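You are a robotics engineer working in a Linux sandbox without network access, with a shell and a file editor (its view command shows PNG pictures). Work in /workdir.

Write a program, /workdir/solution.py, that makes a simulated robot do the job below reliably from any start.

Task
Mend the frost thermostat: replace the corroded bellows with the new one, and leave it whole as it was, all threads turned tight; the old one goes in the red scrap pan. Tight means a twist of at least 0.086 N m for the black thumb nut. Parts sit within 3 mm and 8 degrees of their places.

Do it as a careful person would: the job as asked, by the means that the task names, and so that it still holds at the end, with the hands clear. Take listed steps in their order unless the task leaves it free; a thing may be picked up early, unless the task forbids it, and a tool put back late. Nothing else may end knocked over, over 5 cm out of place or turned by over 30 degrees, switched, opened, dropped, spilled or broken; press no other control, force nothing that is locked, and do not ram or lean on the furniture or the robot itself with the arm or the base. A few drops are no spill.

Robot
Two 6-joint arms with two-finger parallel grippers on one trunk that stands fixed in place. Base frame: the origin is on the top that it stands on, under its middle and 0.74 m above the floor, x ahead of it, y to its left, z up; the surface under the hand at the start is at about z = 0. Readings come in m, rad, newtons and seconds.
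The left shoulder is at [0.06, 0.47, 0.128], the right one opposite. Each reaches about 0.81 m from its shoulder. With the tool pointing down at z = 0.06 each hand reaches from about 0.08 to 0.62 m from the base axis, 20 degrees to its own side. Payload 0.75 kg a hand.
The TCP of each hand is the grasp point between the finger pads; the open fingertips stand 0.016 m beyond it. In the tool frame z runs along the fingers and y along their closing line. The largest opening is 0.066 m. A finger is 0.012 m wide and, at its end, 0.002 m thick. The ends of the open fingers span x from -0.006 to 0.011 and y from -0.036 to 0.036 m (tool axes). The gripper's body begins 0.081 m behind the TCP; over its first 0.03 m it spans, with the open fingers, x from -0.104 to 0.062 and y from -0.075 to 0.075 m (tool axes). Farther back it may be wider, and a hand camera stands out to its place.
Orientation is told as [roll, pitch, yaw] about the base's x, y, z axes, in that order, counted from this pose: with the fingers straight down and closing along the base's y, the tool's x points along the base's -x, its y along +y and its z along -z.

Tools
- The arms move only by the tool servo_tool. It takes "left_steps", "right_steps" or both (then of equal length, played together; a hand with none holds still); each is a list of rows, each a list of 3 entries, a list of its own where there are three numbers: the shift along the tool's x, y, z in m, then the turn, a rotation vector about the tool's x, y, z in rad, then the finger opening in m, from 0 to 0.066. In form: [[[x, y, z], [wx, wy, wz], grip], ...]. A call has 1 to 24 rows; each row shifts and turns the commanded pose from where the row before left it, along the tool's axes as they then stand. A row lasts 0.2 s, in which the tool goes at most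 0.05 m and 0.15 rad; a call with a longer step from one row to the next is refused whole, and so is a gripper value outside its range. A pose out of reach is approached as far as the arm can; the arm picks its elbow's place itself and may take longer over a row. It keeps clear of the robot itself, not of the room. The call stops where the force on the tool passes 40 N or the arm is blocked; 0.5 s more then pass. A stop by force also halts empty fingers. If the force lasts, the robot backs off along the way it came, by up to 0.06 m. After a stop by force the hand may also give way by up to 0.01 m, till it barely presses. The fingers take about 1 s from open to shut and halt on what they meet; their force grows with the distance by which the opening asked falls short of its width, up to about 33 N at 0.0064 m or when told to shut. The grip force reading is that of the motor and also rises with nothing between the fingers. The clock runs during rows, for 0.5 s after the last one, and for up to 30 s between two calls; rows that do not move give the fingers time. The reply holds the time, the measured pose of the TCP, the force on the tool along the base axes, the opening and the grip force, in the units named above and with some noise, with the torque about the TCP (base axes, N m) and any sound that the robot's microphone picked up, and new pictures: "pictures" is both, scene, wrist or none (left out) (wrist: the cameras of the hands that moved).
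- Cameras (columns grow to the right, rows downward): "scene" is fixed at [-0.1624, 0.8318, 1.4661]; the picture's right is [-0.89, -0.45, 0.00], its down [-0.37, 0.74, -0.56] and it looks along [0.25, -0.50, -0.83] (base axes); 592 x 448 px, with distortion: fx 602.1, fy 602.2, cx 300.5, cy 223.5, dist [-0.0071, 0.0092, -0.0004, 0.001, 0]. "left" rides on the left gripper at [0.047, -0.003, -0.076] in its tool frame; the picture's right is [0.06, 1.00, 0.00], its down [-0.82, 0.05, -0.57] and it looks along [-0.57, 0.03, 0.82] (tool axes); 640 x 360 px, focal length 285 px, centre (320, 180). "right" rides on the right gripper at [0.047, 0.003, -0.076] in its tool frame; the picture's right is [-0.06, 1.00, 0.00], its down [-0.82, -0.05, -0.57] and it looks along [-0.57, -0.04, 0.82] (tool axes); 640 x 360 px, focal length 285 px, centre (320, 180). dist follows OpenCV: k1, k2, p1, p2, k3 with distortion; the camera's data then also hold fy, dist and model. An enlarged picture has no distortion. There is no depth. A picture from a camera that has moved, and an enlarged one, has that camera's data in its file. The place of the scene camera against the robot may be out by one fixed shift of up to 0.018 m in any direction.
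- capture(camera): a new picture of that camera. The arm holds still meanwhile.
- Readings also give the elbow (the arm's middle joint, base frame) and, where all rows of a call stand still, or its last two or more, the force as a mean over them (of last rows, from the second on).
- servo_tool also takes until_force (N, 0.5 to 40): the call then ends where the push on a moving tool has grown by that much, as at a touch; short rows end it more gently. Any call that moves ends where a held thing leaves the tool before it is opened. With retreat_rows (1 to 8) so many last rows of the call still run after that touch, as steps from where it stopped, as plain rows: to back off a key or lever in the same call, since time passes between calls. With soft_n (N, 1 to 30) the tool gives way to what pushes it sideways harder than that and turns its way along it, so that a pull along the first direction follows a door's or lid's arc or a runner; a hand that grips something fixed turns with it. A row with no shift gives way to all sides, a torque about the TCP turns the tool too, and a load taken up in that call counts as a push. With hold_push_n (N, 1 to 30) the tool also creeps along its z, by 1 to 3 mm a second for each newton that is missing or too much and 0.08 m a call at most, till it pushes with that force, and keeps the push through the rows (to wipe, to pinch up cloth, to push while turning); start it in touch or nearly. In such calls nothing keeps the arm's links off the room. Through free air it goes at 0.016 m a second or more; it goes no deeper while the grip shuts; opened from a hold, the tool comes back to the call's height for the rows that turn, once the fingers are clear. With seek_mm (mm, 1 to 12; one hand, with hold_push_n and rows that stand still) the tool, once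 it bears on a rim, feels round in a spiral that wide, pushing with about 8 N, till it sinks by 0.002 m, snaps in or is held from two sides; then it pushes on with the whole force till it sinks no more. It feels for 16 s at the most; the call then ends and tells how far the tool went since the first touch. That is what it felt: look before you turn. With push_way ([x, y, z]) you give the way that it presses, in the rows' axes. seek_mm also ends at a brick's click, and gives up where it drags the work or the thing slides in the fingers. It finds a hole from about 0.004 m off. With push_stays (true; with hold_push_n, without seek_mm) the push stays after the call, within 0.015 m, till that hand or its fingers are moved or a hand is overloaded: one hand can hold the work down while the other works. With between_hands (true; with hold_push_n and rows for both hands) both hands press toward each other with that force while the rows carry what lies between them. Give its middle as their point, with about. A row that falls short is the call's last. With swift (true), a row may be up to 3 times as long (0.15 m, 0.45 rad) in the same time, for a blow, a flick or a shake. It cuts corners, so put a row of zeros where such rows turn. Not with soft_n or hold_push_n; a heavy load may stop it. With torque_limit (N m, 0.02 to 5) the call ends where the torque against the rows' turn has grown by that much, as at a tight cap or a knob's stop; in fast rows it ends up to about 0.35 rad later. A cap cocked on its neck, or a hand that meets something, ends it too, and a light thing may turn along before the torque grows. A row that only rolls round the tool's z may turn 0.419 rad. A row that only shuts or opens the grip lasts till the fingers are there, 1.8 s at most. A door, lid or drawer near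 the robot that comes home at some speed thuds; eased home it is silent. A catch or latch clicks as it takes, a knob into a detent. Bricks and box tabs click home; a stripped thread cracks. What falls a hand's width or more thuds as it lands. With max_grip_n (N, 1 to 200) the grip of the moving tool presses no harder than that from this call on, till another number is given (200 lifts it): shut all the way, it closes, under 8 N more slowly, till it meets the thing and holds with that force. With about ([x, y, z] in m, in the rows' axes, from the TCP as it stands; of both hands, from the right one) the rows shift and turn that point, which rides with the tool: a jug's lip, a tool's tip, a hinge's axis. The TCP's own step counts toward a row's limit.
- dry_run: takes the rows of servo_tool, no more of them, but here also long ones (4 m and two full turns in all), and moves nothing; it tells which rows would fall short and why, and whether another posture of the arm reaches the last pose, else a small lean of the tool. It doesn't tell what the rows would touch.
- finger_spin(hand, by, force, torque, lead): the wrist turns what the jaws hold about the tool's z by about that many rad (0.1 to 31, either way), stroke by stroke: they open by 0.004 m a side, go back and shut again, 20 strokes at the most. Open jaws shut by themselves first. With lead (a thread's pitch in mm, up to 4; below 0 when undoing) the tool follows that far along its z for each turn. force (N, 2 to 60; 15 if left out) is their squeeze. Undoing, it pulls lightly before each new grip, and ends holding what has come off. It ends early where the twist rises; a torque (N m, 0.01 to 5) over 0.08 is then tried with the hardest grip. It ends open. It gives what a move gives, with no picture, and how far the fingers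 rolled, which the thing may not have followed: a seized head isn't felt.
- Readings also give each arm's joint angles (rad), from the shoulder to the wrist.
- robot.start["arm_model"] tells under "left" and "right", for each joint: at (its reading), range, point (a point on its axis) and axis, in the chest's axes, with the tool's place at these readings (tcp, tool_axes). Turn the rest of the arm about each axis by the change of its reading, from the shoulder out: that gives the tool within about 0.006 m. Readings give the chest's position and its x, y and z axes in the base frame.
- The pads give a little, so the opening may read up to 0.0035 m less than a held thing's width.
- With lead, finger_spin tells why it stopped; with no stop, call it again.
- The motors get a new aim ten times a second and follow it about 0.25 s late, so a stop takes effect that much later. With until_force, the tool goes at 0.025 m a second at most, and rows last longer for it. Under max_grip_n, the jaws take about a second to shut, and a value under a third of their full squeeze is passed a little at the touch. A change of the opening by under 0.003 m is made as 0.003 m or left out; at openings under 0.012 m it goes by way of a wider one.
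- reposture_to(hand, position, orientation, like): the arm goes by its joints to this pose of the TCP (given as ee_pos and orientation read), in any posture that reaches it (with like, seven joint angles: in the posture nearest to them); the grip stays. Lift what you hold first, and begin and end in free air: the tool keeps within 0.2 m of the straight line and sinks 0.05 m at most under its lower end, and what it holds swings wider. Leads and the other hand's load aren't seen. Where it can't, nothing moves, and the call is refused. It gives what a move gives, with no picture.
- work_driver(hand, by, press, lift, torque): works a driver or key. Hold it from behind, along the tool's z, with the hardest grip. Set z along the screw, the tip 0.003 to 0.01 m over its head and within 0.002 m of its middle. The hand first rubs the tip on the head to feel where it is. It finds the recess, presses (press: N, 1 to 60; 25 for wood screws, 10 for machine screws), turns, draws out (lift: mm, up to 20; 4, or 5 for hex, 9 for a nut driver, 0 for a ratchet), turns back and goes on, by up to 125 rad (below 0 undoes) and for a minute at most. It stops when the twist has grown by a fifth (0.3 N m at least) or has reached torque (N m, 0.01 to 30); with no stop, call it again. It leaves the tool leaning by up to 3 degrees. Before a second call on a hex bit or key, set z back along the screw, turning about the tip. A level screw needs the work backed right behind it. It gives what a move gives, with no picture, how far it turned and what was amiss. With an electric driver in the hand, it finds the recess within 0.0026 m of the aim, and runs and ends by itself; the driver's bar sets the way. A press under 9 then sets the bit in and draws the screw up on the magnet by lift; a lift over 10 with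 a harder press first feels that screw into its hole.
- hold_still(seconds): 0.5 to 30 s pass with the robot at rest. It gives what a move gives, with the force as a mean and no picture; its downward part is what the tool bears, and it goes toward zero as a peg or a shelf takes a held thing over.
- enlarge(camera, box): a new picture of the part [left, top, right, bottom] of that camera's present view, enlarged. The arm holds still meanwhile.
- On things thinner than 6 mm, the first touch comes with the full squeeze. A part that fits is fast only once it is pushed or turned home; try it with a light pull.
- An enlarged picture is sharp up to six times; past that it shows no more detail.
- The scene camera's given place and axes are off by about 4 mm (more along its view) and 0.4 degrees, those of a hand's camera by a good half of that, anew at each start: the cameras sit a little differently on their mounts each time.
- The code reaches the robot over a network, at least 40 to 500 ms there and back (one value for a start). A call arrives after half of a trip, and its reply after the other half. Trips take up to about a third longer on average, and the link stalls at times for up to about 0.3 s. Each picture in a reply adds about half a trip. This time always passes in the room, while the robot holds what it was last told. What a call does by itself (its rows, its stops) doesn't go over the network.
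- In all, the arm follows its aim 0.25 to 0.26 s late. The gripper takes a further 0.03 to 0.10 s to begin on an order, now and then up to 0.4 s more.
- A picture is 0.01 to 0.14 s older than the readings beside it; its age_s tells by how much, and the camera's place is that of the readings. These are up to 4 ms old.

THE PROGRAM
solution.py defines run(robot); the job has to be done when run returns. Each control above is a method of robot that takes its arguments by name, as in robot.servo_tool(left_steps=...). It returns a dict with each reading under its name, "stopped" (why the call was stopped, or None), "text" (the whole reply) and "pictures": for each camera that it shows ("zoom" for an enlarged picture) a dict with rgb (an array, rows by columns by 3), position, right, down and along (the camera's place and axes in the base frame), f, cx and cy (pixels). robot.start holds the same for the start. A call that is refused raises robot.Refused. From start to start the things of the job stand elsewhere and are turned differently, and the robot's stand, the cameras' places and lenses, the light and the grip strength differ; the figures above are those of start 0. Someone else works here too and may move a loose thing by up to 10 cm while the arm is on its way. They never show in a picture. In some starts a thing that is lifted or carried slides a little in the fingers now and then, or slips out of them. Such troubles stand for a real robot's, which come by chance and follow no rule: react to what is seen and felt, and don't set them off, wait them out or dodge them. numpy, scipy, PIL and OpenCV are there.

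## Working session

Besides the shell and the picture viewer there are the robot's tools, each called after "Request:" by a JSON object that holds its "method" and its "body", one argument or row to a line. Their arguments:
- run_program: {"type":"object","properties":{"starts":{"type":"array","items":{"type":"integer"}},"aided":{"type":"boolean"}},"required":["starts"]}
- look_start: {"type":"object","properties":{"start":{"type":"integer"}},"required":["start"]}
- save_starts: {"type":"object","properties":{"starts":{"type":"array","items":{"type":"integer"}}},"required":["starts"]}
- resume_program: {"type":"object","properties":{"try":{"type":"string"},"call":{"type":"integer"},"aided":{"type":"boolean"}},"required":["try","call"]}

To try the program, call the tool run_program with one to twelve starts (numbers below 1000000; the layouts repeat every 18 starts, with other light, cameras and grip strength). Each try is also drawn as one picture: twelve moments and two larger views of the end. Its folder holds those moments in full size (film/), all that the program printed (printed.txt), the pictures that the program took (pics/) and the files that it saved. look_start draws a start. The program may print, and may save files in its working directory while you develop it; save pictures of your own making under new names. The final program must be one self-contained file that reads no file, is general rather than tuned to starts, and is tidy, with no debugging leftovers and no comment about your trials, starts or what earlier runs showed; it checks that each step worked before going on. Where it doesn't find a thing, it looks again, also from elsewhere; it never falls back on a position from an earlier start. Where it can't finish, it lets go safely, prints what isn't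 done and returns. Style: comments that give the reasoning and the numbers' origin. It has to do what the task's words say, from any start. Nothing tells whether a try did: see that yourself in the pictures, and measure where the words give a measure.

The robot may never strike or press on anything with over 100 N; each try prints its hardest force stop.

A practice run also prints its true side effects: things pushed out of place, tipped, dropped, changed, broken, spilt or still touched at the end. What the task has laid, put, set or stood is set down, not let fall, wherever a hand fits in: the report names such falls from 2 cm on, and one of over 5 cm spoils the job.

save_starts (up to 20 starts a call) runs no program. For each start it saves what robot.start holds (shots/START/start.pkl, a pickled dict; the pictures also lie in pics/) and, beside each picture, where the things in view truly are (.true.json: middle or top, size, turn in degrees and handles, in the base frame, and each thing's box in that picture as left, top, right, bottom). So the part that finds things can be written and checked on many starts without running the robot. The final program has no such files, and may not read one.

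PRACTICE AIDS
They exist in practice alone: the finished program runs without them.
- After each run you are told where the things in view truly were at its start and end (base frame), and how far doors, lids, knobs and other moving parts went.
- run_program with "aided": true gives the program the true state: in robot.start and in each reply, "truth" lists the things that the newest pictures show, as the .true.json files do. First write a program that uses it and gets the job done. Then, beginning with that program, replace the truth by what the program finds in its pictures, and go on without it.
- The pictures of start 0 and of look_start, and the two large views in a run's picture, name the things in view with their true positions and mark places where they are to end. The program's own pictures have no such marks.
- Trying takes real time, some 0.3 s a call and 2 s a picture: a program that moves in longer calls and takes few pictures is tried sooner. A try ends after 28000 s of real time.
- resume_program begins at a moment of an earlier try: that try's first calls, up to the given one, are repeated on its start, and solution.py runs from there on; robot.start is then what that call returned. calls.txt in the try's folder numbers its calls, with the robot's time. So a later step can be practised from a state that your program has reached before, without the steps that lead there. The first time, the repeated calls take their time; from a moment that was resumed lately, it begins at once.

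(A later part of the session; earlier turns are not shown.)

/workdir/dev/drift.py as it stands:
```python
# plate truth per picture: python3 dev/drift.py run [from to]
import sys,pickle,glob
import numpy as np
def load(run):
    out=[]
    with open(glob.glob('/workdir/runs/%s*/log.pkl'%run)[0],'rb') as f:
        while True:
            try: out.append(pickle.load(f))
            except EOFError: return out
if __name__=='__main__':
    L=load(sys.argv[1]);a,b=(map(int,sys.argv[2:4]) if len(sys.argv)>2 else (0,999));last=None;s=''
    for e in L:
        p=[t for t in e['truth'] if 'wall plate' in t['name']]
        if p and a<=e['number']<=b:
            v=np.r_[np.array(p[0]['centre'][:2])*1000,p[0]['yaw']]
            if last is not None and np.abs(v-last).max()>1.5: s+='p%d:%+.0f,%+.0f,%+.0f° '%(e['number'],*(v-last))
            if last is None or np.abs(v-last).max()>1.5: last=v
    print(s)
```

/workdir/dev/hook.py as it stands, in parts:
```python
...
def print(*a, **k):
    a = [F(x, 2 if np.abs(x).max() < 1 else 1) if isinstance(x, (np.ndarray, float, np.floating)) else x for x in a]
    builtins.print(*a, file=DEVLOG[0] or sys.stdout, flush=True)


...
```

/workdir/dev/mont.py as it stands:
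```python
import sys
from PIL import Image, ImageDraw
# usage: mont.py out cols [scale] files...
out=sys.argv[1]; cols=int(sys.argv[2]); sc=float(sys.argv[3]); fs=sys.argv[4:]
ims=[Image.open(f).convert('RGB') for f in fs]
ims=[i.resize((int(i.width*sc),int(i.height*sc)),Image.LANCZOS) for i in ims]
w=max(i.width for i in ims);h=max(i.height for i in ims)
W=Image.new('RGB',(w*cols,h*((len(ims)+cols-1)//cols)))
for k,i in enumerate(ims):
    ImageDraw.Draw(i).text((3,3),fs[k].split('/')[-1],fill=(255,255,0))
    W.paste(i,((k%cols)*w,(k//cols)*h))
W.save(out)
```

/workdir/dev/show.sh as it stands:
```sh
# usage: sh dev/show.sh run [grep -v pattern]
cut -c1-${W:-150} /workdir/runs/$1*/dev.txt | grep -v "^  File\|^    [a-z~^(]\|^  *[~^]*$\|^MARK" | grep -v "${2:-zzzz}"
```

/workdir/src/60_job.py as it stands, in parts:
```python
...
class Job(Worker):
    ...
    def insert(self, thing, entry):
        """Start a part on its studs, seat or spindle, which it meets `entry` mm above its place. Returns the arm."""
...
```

```bash
cd /workdir && W=200 sh dev/show.sh 065_start309 "rank"; W=170 sh dev/show.sh 064_start322 "rank" | sed -n '/^STEP 14/,$p' | head -120
```

```text
  p1 c107 l thermo 0.97 n=376 d=-1.0,-2.3,0.1 0.3 e 1,1,-0 0
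   hover 1.6,4.2,9.6 -0.34,0.00,0.45 -0.4,-1.2,-0.6,-0.0,0.5,-0.1
  p2 c109 l thermo 0.98 n=376 d=0.2,0.3,0.3 0.1 e 1,1,0 0
   hover -0.8,-3.4,6.2 -0.99,-0.58,-0.13 -0.2,-1.6,-0.7,-0.1,0.2,0.0
  p3 c111 l thermo 0.97 n=366 d=-0.3,-0.1,-0.2 0.1 e 1,1,0 0
   hover -1.0,1.2,1.6 0.01,0.07,-0.09 -0.2,-1.7,-0.5,0.0,0.3,-0.1
   [114] reposture_to None | 
  p4 c116 l thermo 0.96 n=266 d=-0.0,-0.4,-0.2 0.2 e 1,1,0 0
   hover 0.8,-0.8,1.3 -0.91,-0.15,-0.26 -0.1,-1.7,-0.0,0.1,-0.3,-0.4
   shut thumb nut 0.0138
gripped plate 317,2,25 -63.0 nuts [(0.0, 46), (0.0, 46)]
0 roll 140 F -0.7,-0.6,23.7 T 0.04,-0.07,-0.10 w 0.0138 plate 317,2,24 -63.0 nuts [(15.0, 46), (0.0, 46)] -0.0,0.2,19.8
1 roll 119 F -3.2,3.5,22.3 T -0.12,-0.07,-0.05 w 0.0138 plate 317,3,24 -63.0 nuts [(37.0, 46), (0.0, 46)] -0.1,0.3,19.4
2 roll 99 F -2.2,2.6,22.6 T -0.21,-0.24,-0.06 w 0.0138 plate 317,3,24 -63.0 nuts [(58.0, 46), (0.0, 46)] -0.2,0.5,19.0
3 roll 79 F -2.8,3.3,21.9 T -0.21,-0.22,-0.08 w 0.0138 plate 317,3,24 -63.0 nuts [(78.0, 46), (0.0, 46)] -0.3,0.5,18.8
4 roll 59 F -1.9,3.0,22.0 T -0.23,-0.21,-0.04 w 0.0138 plate 317,3,24 -63.0 nuts [(98.0, 46), (0.0, 46)] -0.6,0.6,18.7
5 roll 40 F -2.0,2.8,22.7 T -0.12,-0.26,-0.07 w 0.0138 plate 317,3,24 -63.0 nuts [(118.0, 46), (0.0, 46)] -0.7,0.7,18.5
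6 roll 20 F -2.2,2.1,21.6 T -0.20,-0.22,-0.08 w 0.0138 plate 317,3,24 -63.0 nuts [(138.0, 46), (0.0, 46)] -0.7,0.5,17.7
7 roll -1 F -5.9,9.5,19.3 T -0.29,-0.21,-0.08 w 0.0138 plate 317,3,24 -63.0 nuts [(158.0, 46), (0.0, 46)] -0.9,0.4,17.5
8 roll -21 F 1.1,-2.2,25.1 T 0.22,0.13,-0.08 w 0.0138 plate 317,3,24 -63.0 nuts [(179.0, 46), (0.0, 46)] -1.0,0.2,17.3
9 roll -40 F 1.3,-3.5,25.2 T 0.26,0.08,-0.09 w 0.0138 plate 317,3,24 -63.0 nuts [(-162.0, 46), (0.0, 46)] -1.1,0.5,17.3
10 roll -61 F -0.8,0.4,24.4 T -0.19,0.15,-0.01 w 0.0138 plate 317,3,24 -63.0 nuts [(-141.0, 46), (0.0, 46)] -1.1,0.3,17.3
11 roll -81 F 3.8,-7.1,26.9 T 0.05,0.27,-0.04 w 0.0138 plate 317,3,24 -63.0 nuts [(-121.0, 46), (0.0, 46)] -1.0,0.2,17.3
12 roll -101 F 4.3,-6.8,27.5 T 0.05,0.20,0.00 w 0.0138 plate 317,3,24 -63.0 nuts [(-101.0, 46), (0.0, 46)] -0.9,0.2,17.3
13 roll -120 F 1.0,-2.4,25.6 T 0.16,-0.06,-0.05 w 0.0138 plate 317,3,24 -63.0 nuts [(-82.0, 46), (0.0, 46)] -0.9,0.2,17.3
  p21 c155 l thermo 0.93 n=496 d=-0.1,-0.2,-0.6 0.2 e 0,1,-0 0
  p22 c158 r thermo 0.92 n=291 d=-1.1,-0.1,0.8 0.3 e 0,1,-0 0
   hover -2.9,-5.9,10.4 0.36,-0.63,0.24 -0.0,-1.3,0.5,-0.2,-0.4,-0.3
  p23 c160 r thermo 0.91 n=307 d=0.1,0.0,0.1 0.1 e -0,1,-0 0
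   hover -0.3,0.6,10.5 0.86,-0.47,-0.55 0.0,-2.0,0.4,-0.1,-0.1,0.2
   [162] reposture_to None | 
  p24 c164 r thermo 0.94 n=301 d=-0.0,-0.0,-0.0 0.0 e -0,1,-0 0
   hover 0.5,-0.0,5.2 0.52,-0.12,-0.06 -0.2,-1.6,0.3,0.1,-0.1,0.0
  p25 c167 r thermo 0.94 n=194 d=-0.6,0.2,-0.1 0.2 e -0,1,-0 0
   hover 0.1,4.2,4.5 0.52,-0.60,0.41 0.2,-1.5,-1.1,-0.3,0.1,0.1
  p26 c169 r thermo 0.93 n=226 d=-0.0,0.1,0.1 0.1 e -0,1,-0 0
   hover -0.3,-2.6,-3.6 -0.24,0.56,-0.10 -0.0,-1.5,-0.7,-0.1,-0.3,-0.1
   shut thumb nut 0.0138
gripped plate 319,1,25 -63.0 nuts [(-82.0, 47), (0.0, 46)]
0 roll 122 F -0.3,-3.2,24.3 T -0.03,0.00,-0.07 w 0.0138 plate 319,1,24 -63.0 nuts [(-82.0, 47), (18.0, 46)] 0.0,-0.7,18.7
1 roll 101 F -1.6,-3.9,23.8 T 0.15,0.01,-0.06 w 0.0138 plate 319,1,24 -63.0 nuts [(-82.0, 47), (39.0, 46)] 0.1,-0.5,17.9
2 roll 82 F 3.6,4.8,25.6 T -0.08,0.25,-0.09 w 0.0138 plate 319,1,24 -63.0 nuts [(-82.0, 47), (59.0, 46)] -0.1,-0.9,17.0
3 roll 61 F -2.4,-5.8,22.3 T 0.46,-0.14,-0.08 w 0.0138 plate 319,1,24 -63.0 nuts [(-82.0, 47), (79.0, 46)] -0.2,-0.9,16.7
4 roll 42 F -0.2,-1.8,24.2 T 0.14,0.08,-0.15 w 0.0138 plate 319,1,24 -63.0 nuts [(-82.0, 47), (99.0, 46)] -0.2,-1.1,16.5
5 roll 22 F -1.8,-5.4,22.0 T 0.42,-0.11,-0.07 w 0.0138 plate 319,1,24 -63.0 nuts [(-82.0, 47), (119.0, 46)] -0.1,-1.1,16.6
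6 roll 2 F -1.5,-4.2,22.6 T 0.34,-0.10,-0.10 w 0.0138 plate 319,1,24 -63.0 nuts [(-82.0, 47), (139.0, 46)] -0.1,-1.2,16.4
7 roll -19 F 0.6,-1.3,24.1 T 0.07,0.01,-0.10 w 0.0138 plate 319,1,24 -63.0 nuts [(-82.0, 47), (159.0, 46)] -0.1,-1.4,16.1
8 roll -38 F -2.1,-5.7,21.4 T 0.40,-0.20,-0.14 w 0.0138 plate 318,1,24 -63.0 nuts [(-82.0, 47), (179.0, 46)] 0.0,-1.2,15.9
9 roll -58 F 1.4,0.9,25.0 T 0.15,-0.05,-0.16 w 0.0138 plate 318,1,24 -63.0 nuts [(-82.0, 47), (-161.0, 46)] 0.1,-1.3,15.9
10 roll -78 F -4.0,-6.4,24.8 T 0.08,-0.32,-0.15 w 0.0138 plate 318,1,24 -63.0 nuts [(-82.0, 47), (-141.0, 46)] 0.1,-1.3,15.9
11 roll -98 F 3.6,4.1,26.4 T -0.12,-0.12,-0.19 w 0.0138 plate 318,1,24 -63.0 nuts [(-82.0, 47), (-121.0, 46)] 0.2,-1.2,15.8
12 roll -118 F -3.5,-6.7,22.4 T 0.23,-0.29,-0.12 w 0.0138 plate 318,1,24 -63.0 nuts [(-82.0, 47), (-101.0, 46)] 0.1,-1.2,15.9
13 roll -138 F 0.7,0.8,26.0 T -0.03,0.00,-0.26 w 0.0138 plate 318,1,24 -63.0 nuts [(-82.0, 47), (-81.0, 46)] 0.0,-1.2,15.8
  p43 c209 r thermo 0.80 n=535 d=-0.2,0.9,0.1 0.5 e 0,1,-0 -0
END calls 209 pictures 43 real 308
STEP 14 put the cover back real 2223
  p139 c620 r cover 0.89 n=137 d=-0.1,1.6,0.0 0.5 e -3,2,0 0
   hover -2.5,0.6,2.9 -0.17,0.04,0.11 -0.1,-1.5,-0.2,0.1,0.4,0.1
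   shut cover 0.0551
  p140 c629 r cover 0.89 n=135 d=0.2,0.0,-0.3 0.5 e -2,1,-0 0
  p141 c631 r cover 0.89 n=133 d=0.1,-0.0,-0.0 0.0 e -2,2,-1 0
  p141 c631 r thermo 0.96 n=78 d=0.9,0.0,-0.5 0.2 e -4,2,0 -1
  p142 c636 r cover 0.94 n=135 d=0.0,0.0,-0.0 0.1 e -3,3,1 0
      come_down -0.5,-0.7,-3.7 -0.38,0.23,-0.11
      come_down -0.5,-0.4,-1.4 -0.19,0.12,0.01
      come_down -0.11,-0.03,-0.47 0.15,0.26,0.10
  p143 c641 r cover 0.98 n=133 d=0.1,0.0,0.0 0.2 e -3,2,1 0
  p143 c641 r thermo 0.89 n=11 d=0.3,0.2,0.0 0.0 e -4,2,0 -0
   insert -0.7,0.3,5.2 0.27,0.03,-0.24 F 1.5,2.2,3.3
   press 6 0.54 -1.2,-5.9,8.7 
   press 11 0.47 5.5,5.2,18.2 
   [645] servo_tool None | heard: snap
   press 16 -0.24 5.0,4.3,22.3 heard: snap
  p144 c648 r thermo 0.95 n=132 d=-1.5,-0.6,0.1 0.4 e -3,1,0 0
STEP 15 put the knob back real 2312
  p145 c650 r knob 0.94 n=184 d=-0.1,-2.3,0.5 0.0 e -3,0,0 -0
   dial 0 0.85 -0.17 2052
   hover -1.3,-0.8,-1.7 -0.46,0.31,0.44 0.06,-0.95,-0.90,-0.15,0.43,0.00
   shut knob 0.0307
  p146 c658 r knob 0.80 n=158 d=0.0,0.1,-0.4 0.1 e -4,0,-0 -1
   dial 1 0.84 -0.15 1179
  p147 c660 r knob 0.85 n=161 d=-0.0,0.0,-0.2 0.2 e -3,1,-0 1
  p147 c660 r thermo 0.98 n=118 d=-0.5,-0.5,-0.3 0.1 e -3,1,0 -0
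   dial -1 0.81 -0.16 1175
  p148 c662 r knob 0.81 n=158 d=-0.0,0.0,-0.1 0.0 e -3,1,0 -0
  p148 c662 r thermo 0.95 n=64 d=0.1,-0.1,0.1 0.0 e -3,1,0 -0
   dial 0 0.82 -0.15 1175
      come_down -0.2,-0.1,-2.8 -0.32,0.41,0.10
      come_down 0.41,-0.10,-0.32 -0.05,-0.29,0.01
  p149 c666 r knob FAIL 0.49 n=160 d=0.0,0.0,0.0 0.0 e -3,1,3 -0
  p149 c666 r knob 0.82 n=183 d=1.0,-0.8,-0.0 7.3 e -4,-0,3 0
  p149 c666 r thermo 0.95 n=69 d=-0.1,-0.9,0.3 0.1 e -3,1,0 -0
   dial 0 0.82 -0.14 1213
   insert -0.9,1.0,8.0 -4.8,-5.0,-0.1 F 2.8,5.1,17.4
      come_down 0.4,0.7,2.1 0.09,-0.10,-0.08
      come_down 0.1,-0.6,-3.8 -0.36,0.05,0.10
      come_down 0.0,-0.1,-1.2 -0.15,0.11,-0.08
  p150 c672 r knob 0.61 n=180 d=-0.2,0.2,-0.0 0.4 e -3,1,-1 -0
  p150 c672 r thermo 0.95 n=66 d=-1.0,0.2,0.7 0.2 e -4,-0,0 -0
   dial 0 0.82 -0.14 1196
   insert -0.7,0.9,7.5 0.50,0.68,0.07 F 1.3,2.9,18.6
      come_down 0.1,-1.1,-1.7 -0.56,-0.00,0.13
      come_down 0.22,-0.01,-0.62 0.02,0.11,0.07
  p151 c677 r knob 0.63 n=180 d=-0.2,0.1,-0.1 0.4 e -3,-0,-2 -0
  p151 c677 r thermo 0.95 n=67 d=-0.4,0.1,0.3 0.1 e -4,-0,0 -0
   dial 0 0.79 -0.14 1188
   insert -0.6,-0.0,7.2 0.46,0.48,-0.03 F 0.2,-0.1,16.5
      come_down 0.5,-1.2,-1.0 -0.44,0.25,-0.08
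      come_down -0.68,-0.51,-0.31 -0.08,0.12,-0.16
      come_down 0.23,-0.12,-0.20 -0.12,0.03,0.26
  p152 c683 r knob 0.66 n=180 d=-0.1,0.1,-0.1 0.3 e -3,0,-2 -0
  p152 c683 r thermo 0.95 n=66 d=-0.2,-0.2,0.2 0.1 e -4,-1,0 -0
   dial 0 0.76 -0.14 1178
   insert -0.2,1.2,6.9 0.29,0.42,-0.27 F 1.4,3.7,18.5
      come_down 0.8,-1.9,-0.1 -0.51,-0.02,-0.11
      come_down -0.69,-0.62,0.32 -0.29,-0.05,0.19
      come_down 0.77,-0.34,-0.76 -0.02,-0.05,-0.25
      come_down -0.21,0.40,-0.12 0.16,0.06,0.04
  p153 c690 r knob 0.69 n=179 d=-0.1,0.1,-0.1 0.2 e -2,0,-3 -0
  p153 c690 r thermo 0.95 n=68 d=0.2,-0.2,0.1 0.1 e -5,-0,0 -0
   dial 0 0.72 -0.13 1173
   insert -1.4,0.7,7.0 0.33,0.32,-0.14 F 1.4,4.8,17.8
      come_down -0.79,-0.99,-0.41 -0.22,0.18,-0.06
      come_down 1.2,-0.2,-0.4 -0.36,-0.16,-0.09
      come_down -0.23,-0.76,-0.47 -0.09,-0.13,0.11
      come_down 0.20,-0.11,0.35 0.10,-0.03,0.07
  p154 c697 r knob 0.76 n=178 d=-0.1,0.1,-0.1 0.1 e -2,0,-3 -0
  p154 c697 r thermo 0.96 n=70 d=-0.1,-0.2,0.0 0.1 e -5,-0,0 -0
   dial 0 0.71 -0.13 1172
   insert -0.3,-0.1,6.6 0.26,0.38,0.02 F 1.7,3.6,16.4
   press 6 6.6 3.4,3.7,15.1 
   press 11 6.5 3.6,5.5,19.7 
   press 16 6.6 3.4,2.2,21.9 
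   press 21 6.4 1.6,-1.0,23.5 
   press 26 5.5 3.3,2.0,28.3 
   press 31 1.9 0.0,-3.3,28.3 
   [705] servo_tool stopped in row 3 (right hand): the force on the tool passed its limit at 40 N (the readings are from after the stop); the commanded pose is now the me
   press 45 1.6 1.0,3.2,3.2 
   TROUBLE the knob does not snap home
   [709] reposture_to None | stops so far: 1, the hardest at 40 N
  p155 c711 r thermo FAIL 0.37 n=283 d=0.0,0.0,-0.0 0.0 e -5,-1,0 -0
  p155 c711 r thermo FAIL 0.46 n=282 d=0.0,0.0,-0.0 0.0 e -5,-1,0 -0
   TROUBLE the thermostat is not where it was
  p160 c718 s thermo 0.84 n=765 d=-3.4,6.6,-8.2 0.1 e -1,2,-0 -0
  p161 c720 r thermo FAIL 0.45 n=274 d=-0.0,-0.0,0.0 0.0 e -1,2,-0 -0
  p161 c720 r thermo FAIL 0.36 n=279 d=-0.0,-0.0,0.0 0.0 e -1,2,-0 -0
   TROUBLE the thermostat is not where it was
  p166 c727 s thermo 0.84 n=767 d=-0.7,1.3,-1.6 0.1 e -1,2,-0 -0
  p167 c729 r thermo FAIL 0.40 n=275 d=0.0,0.0,0.0 0.0 e -1,2,-0 -0
  p167 c729 r thermo FAIL 0.42 n=275 d=0.0,0.0,0.0 0.0 e -1,2,-0 -0
   TROUBLE the thermostat is not where it was
  p172 c736 s thermo 0.84 n=767 d=-0.2,0.3,-0.3 0.0 e -1,2,-0 0
  p173 c738 r thermo FAIL 0.39 n=278 d=0.0,0.0,0.0 0.0 e -1,2,-0 0
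  p173 c738 r thermo FAIL 0.39 n=277 d=0.0,0.0,0.0 0.0 e -1,2,-0 0
   TROUBLE the thermostat is not where it was
  p178 c745 s thermo 0.84 n=767 d=-0.1,0.2,-0.2 0.0 e -1,2,-0 0
  p179 c747 r thermo FAIL 0.43 n=277 d=0.0,0.0,-0.0 0.0 e -1,2,-0 0
  p179 c747 r thermo FAIL 0.43 n=275 d=0.0,0.0,-0.0 0.0 e -1,2,-0 0
   TROUBLE the thermostat is not where it was
  p184 c754 s thermo 0.84 n=759 d=-0.1,0.1,-0.1 0.0 e -1,2,-0 0
  p185 c756 r thermo FAIL 0.44 n=274 d=0.0,0.0,-0.0 0.0 e -1,2,-0 0
  p185 c756 r thermo FAIL 0.45 n=276 d=0.0,0.0,-0.0 0.0 e -1,2,-0 0
   TROUBLE the thermostat is not where it was
  p190 c763 s thermo 0.84 n=755 d=-0.1,0.1,-0.1 0.0 e -1,2,-0 0
  p191 c765 r thermo FAIL 0.43 n=276 d=-0.0,0.0,-0.0 0.0 e -1,2,-0 0
  p191 c765 r thermo FAIL 0.39 n=277 d=-0.0,0.0,-0.0 0.0 e -1,2,-0 0
   TROUBLE the thermostat is not where it was
Stopped because the thermostat is not where it was. Not done: put the knob back; leave the thermostat where it stood.
STEP 17 stand down real 2619
   truth [('plate', [283, -105, 25], -93.0, 0), ('bellows', [283, -113, 22], -25.0, 0), ('bridge', [283, -113, 50], -94.0, 0), ('nut', [285, -75, 46], -85.0, 0), ('nut', 
END calls 767 pictures 191 real 2624
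```

```bash
cd /workdir && python3 dev/mont.py /tmp/m.jpg 2 0.8 runs/064_start309/v_028_left.jpg runs/064_start309/v_029_left.jpg runs/064_start309/v_031_left.jpg runs/064_start309/v_049_left.jpg; python3 - <<'E'
import sys; sys.path.insert(0,'/workdir/dev')
from drift import load
L=load('064_start309')
for e in L:
    if e['number'] in (28,29,31,49):
        print(e['number'],[ {k:v for k,v in t.items() if k in('name','centre','yaw','tilt','size','foot_top_z')} for t in e['truth'] if 'nut' in t['name'] or 'bridge' in t['name'] or 'corroded' in t['name']])
E
```

```text
28 [{'name': 'switch bridge', 'centre': [0.321, -0.005, 0.05], 'size': [0.094, 0.024, 0.035], 'yaw': -63.0, 'tilt': 0, 'foot_top_z': [0.033, 0.068]}, {'name': 'black thumb nut', 'centre': [0.303, 0.029, 0.046], 'size': [0.016, 0.016, 0.01], 'yaw': -63.0, 'tilt': 0, 'foot_top_z': [0.041, 0.051]}, {'name': 'black thumb nut', 'centre': [0.338, -0.039, 0.046], 'size': [0.016, 0.016, 0.01], 'yaw': -63.0, 'tilt': 0, 'foot_top_z': [0.041, 0.051]}, {'name': 'corroded bellows', 'centre': [0.321, -0.005, 0.022], 'size': [0.038, 0.038, 0.021], 'yaw': -63.0, 'tilt': 0, 'foot_top_z': [0.011, 0.032]}]
29 [{'name': 'switch bridge', 'centre': [0.329, 0.002, 0.05], 'size': [0.094, 0.024, 0.035], 'yaw': -46.0, 'tilt': 0, 'foot_top_z': [0.033, 0.068]}, {'name': 'black thumb nut', 'centre': [0.303, 0.029, 0.046], 'size': [0.016, 0.016, 0.01], 'yaw': -109.0, 'tilt': 0, 'foot_top_z': [0.041, 0.051]}, {'name': 'black thumb nut', 'centre': [0.355, -0.026, 0.046], 'size': [0.016, 0.016, 0.01], 'yaw': -47.0, 'tilt': 0, 'foot_top_z': [0.041, 0.051]}, {'name': 'corroded bellows', 'centre': [0.329, 0.002, 0.021], 'size': [0.038, 0.038, 0.021], 'yaw': -47.0, 'tilt': 0, 'foot_top_z': [0.011, 0.032]}]
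31 [{'name': 'switch bridge', 'centre': [0.33, -0.004, 0.05], 'size': [0.094, 0.024, 0.035], 'yaw': -46.0, 'tilt': 0, 'foot_top_z': [0.033, 0.068]}, {'name': 'black thumb nut', 'centre': [0.303, 0.024, 0.046], 'size': [0.016, 0.016, 0.01], 'yaw': -108.0, 'tilt': 0, 'foot_top_z': [0.041, 0.051]}, {'name': 'black thumb nut', 'centre': [0.356, -0.031, 0.046], 'size': [0.016, 0.016, 0.01], 'yaw': -46.0, 'tilt': 0, 'foot_top_z': [0.041, 0.051]}, {'name': 'corroded bellows', 'centre': [0.329, -0.004, 0.022], 'size': [0.038, 0.038, 0.021], 'yaw': -46.0, 'tilt': 0, 'foot_top_z': [0.011, 0.032]}]
49 [{'name': 'switch bridge', 'centre': [0.33, 0.049, 0.05], 'size': [0.094, 0.024, 0.035], 'yaw': 41.0, 'tilt': 0, 'foot_top_z': [0.033, 0.068]}, {'name': 'black thumb nut', 'centre': [0.302, 0.024, 0.046], 'size': [0.016, 0.016, 0.01], 'yaw': -5.0, 'tilt': 0, 'foot_top_z': [0.041, 0.051]}, {'name': 'black thumb nut', 'centre': [0.359, 0.075, 0.046], 'size': [0.016, 0.016, 0.01], 'yaw': 41.0, 'tilt': 0, 'foot_top_z': [0.041, 0.051]}, {'name': 'corroded bellows', 'centre': [0.33, 0.049, 0.021], 'size': [0.038, 0.038, 0.021], 'yaw': 41.0, 'tilt': 0, 'foot_top_z': [0.011, 0.032]}]
```

View /tmp/m.jpg

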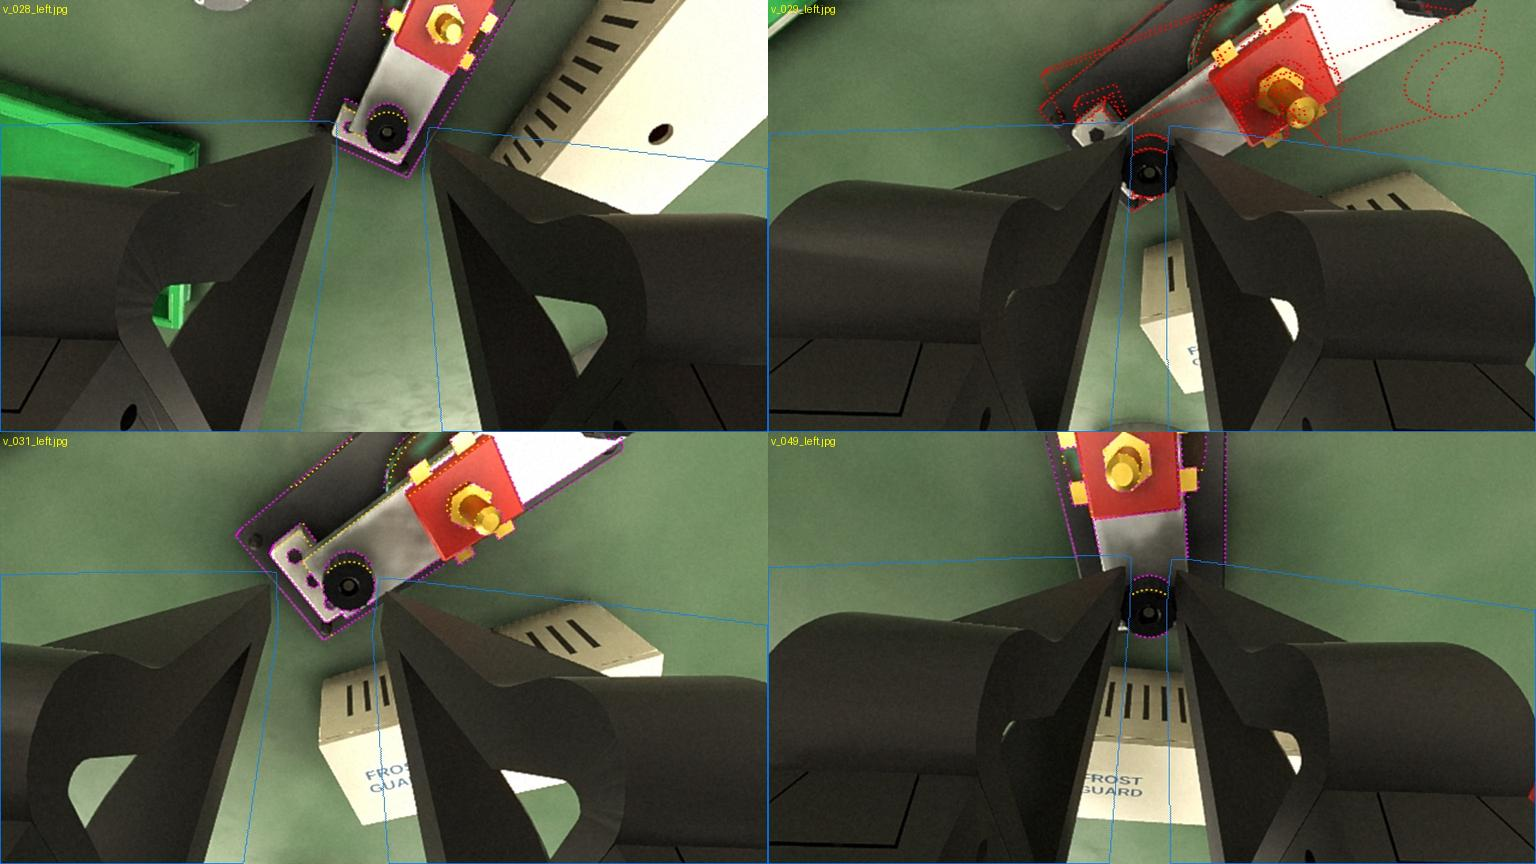

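```bash
cd /workdir; wc -l src/*.py
```

```text
    96 src/00_geometry.py
   266 src/10_arm.py
   328 src/20_vision.py
    38 src/25_parts.py
   276 src/30_world.py
   212 src/40_plan.py
    42 src/45_dial.py
   301 src/50_skills.py
   541 src/60_job.py
  2100 total
```

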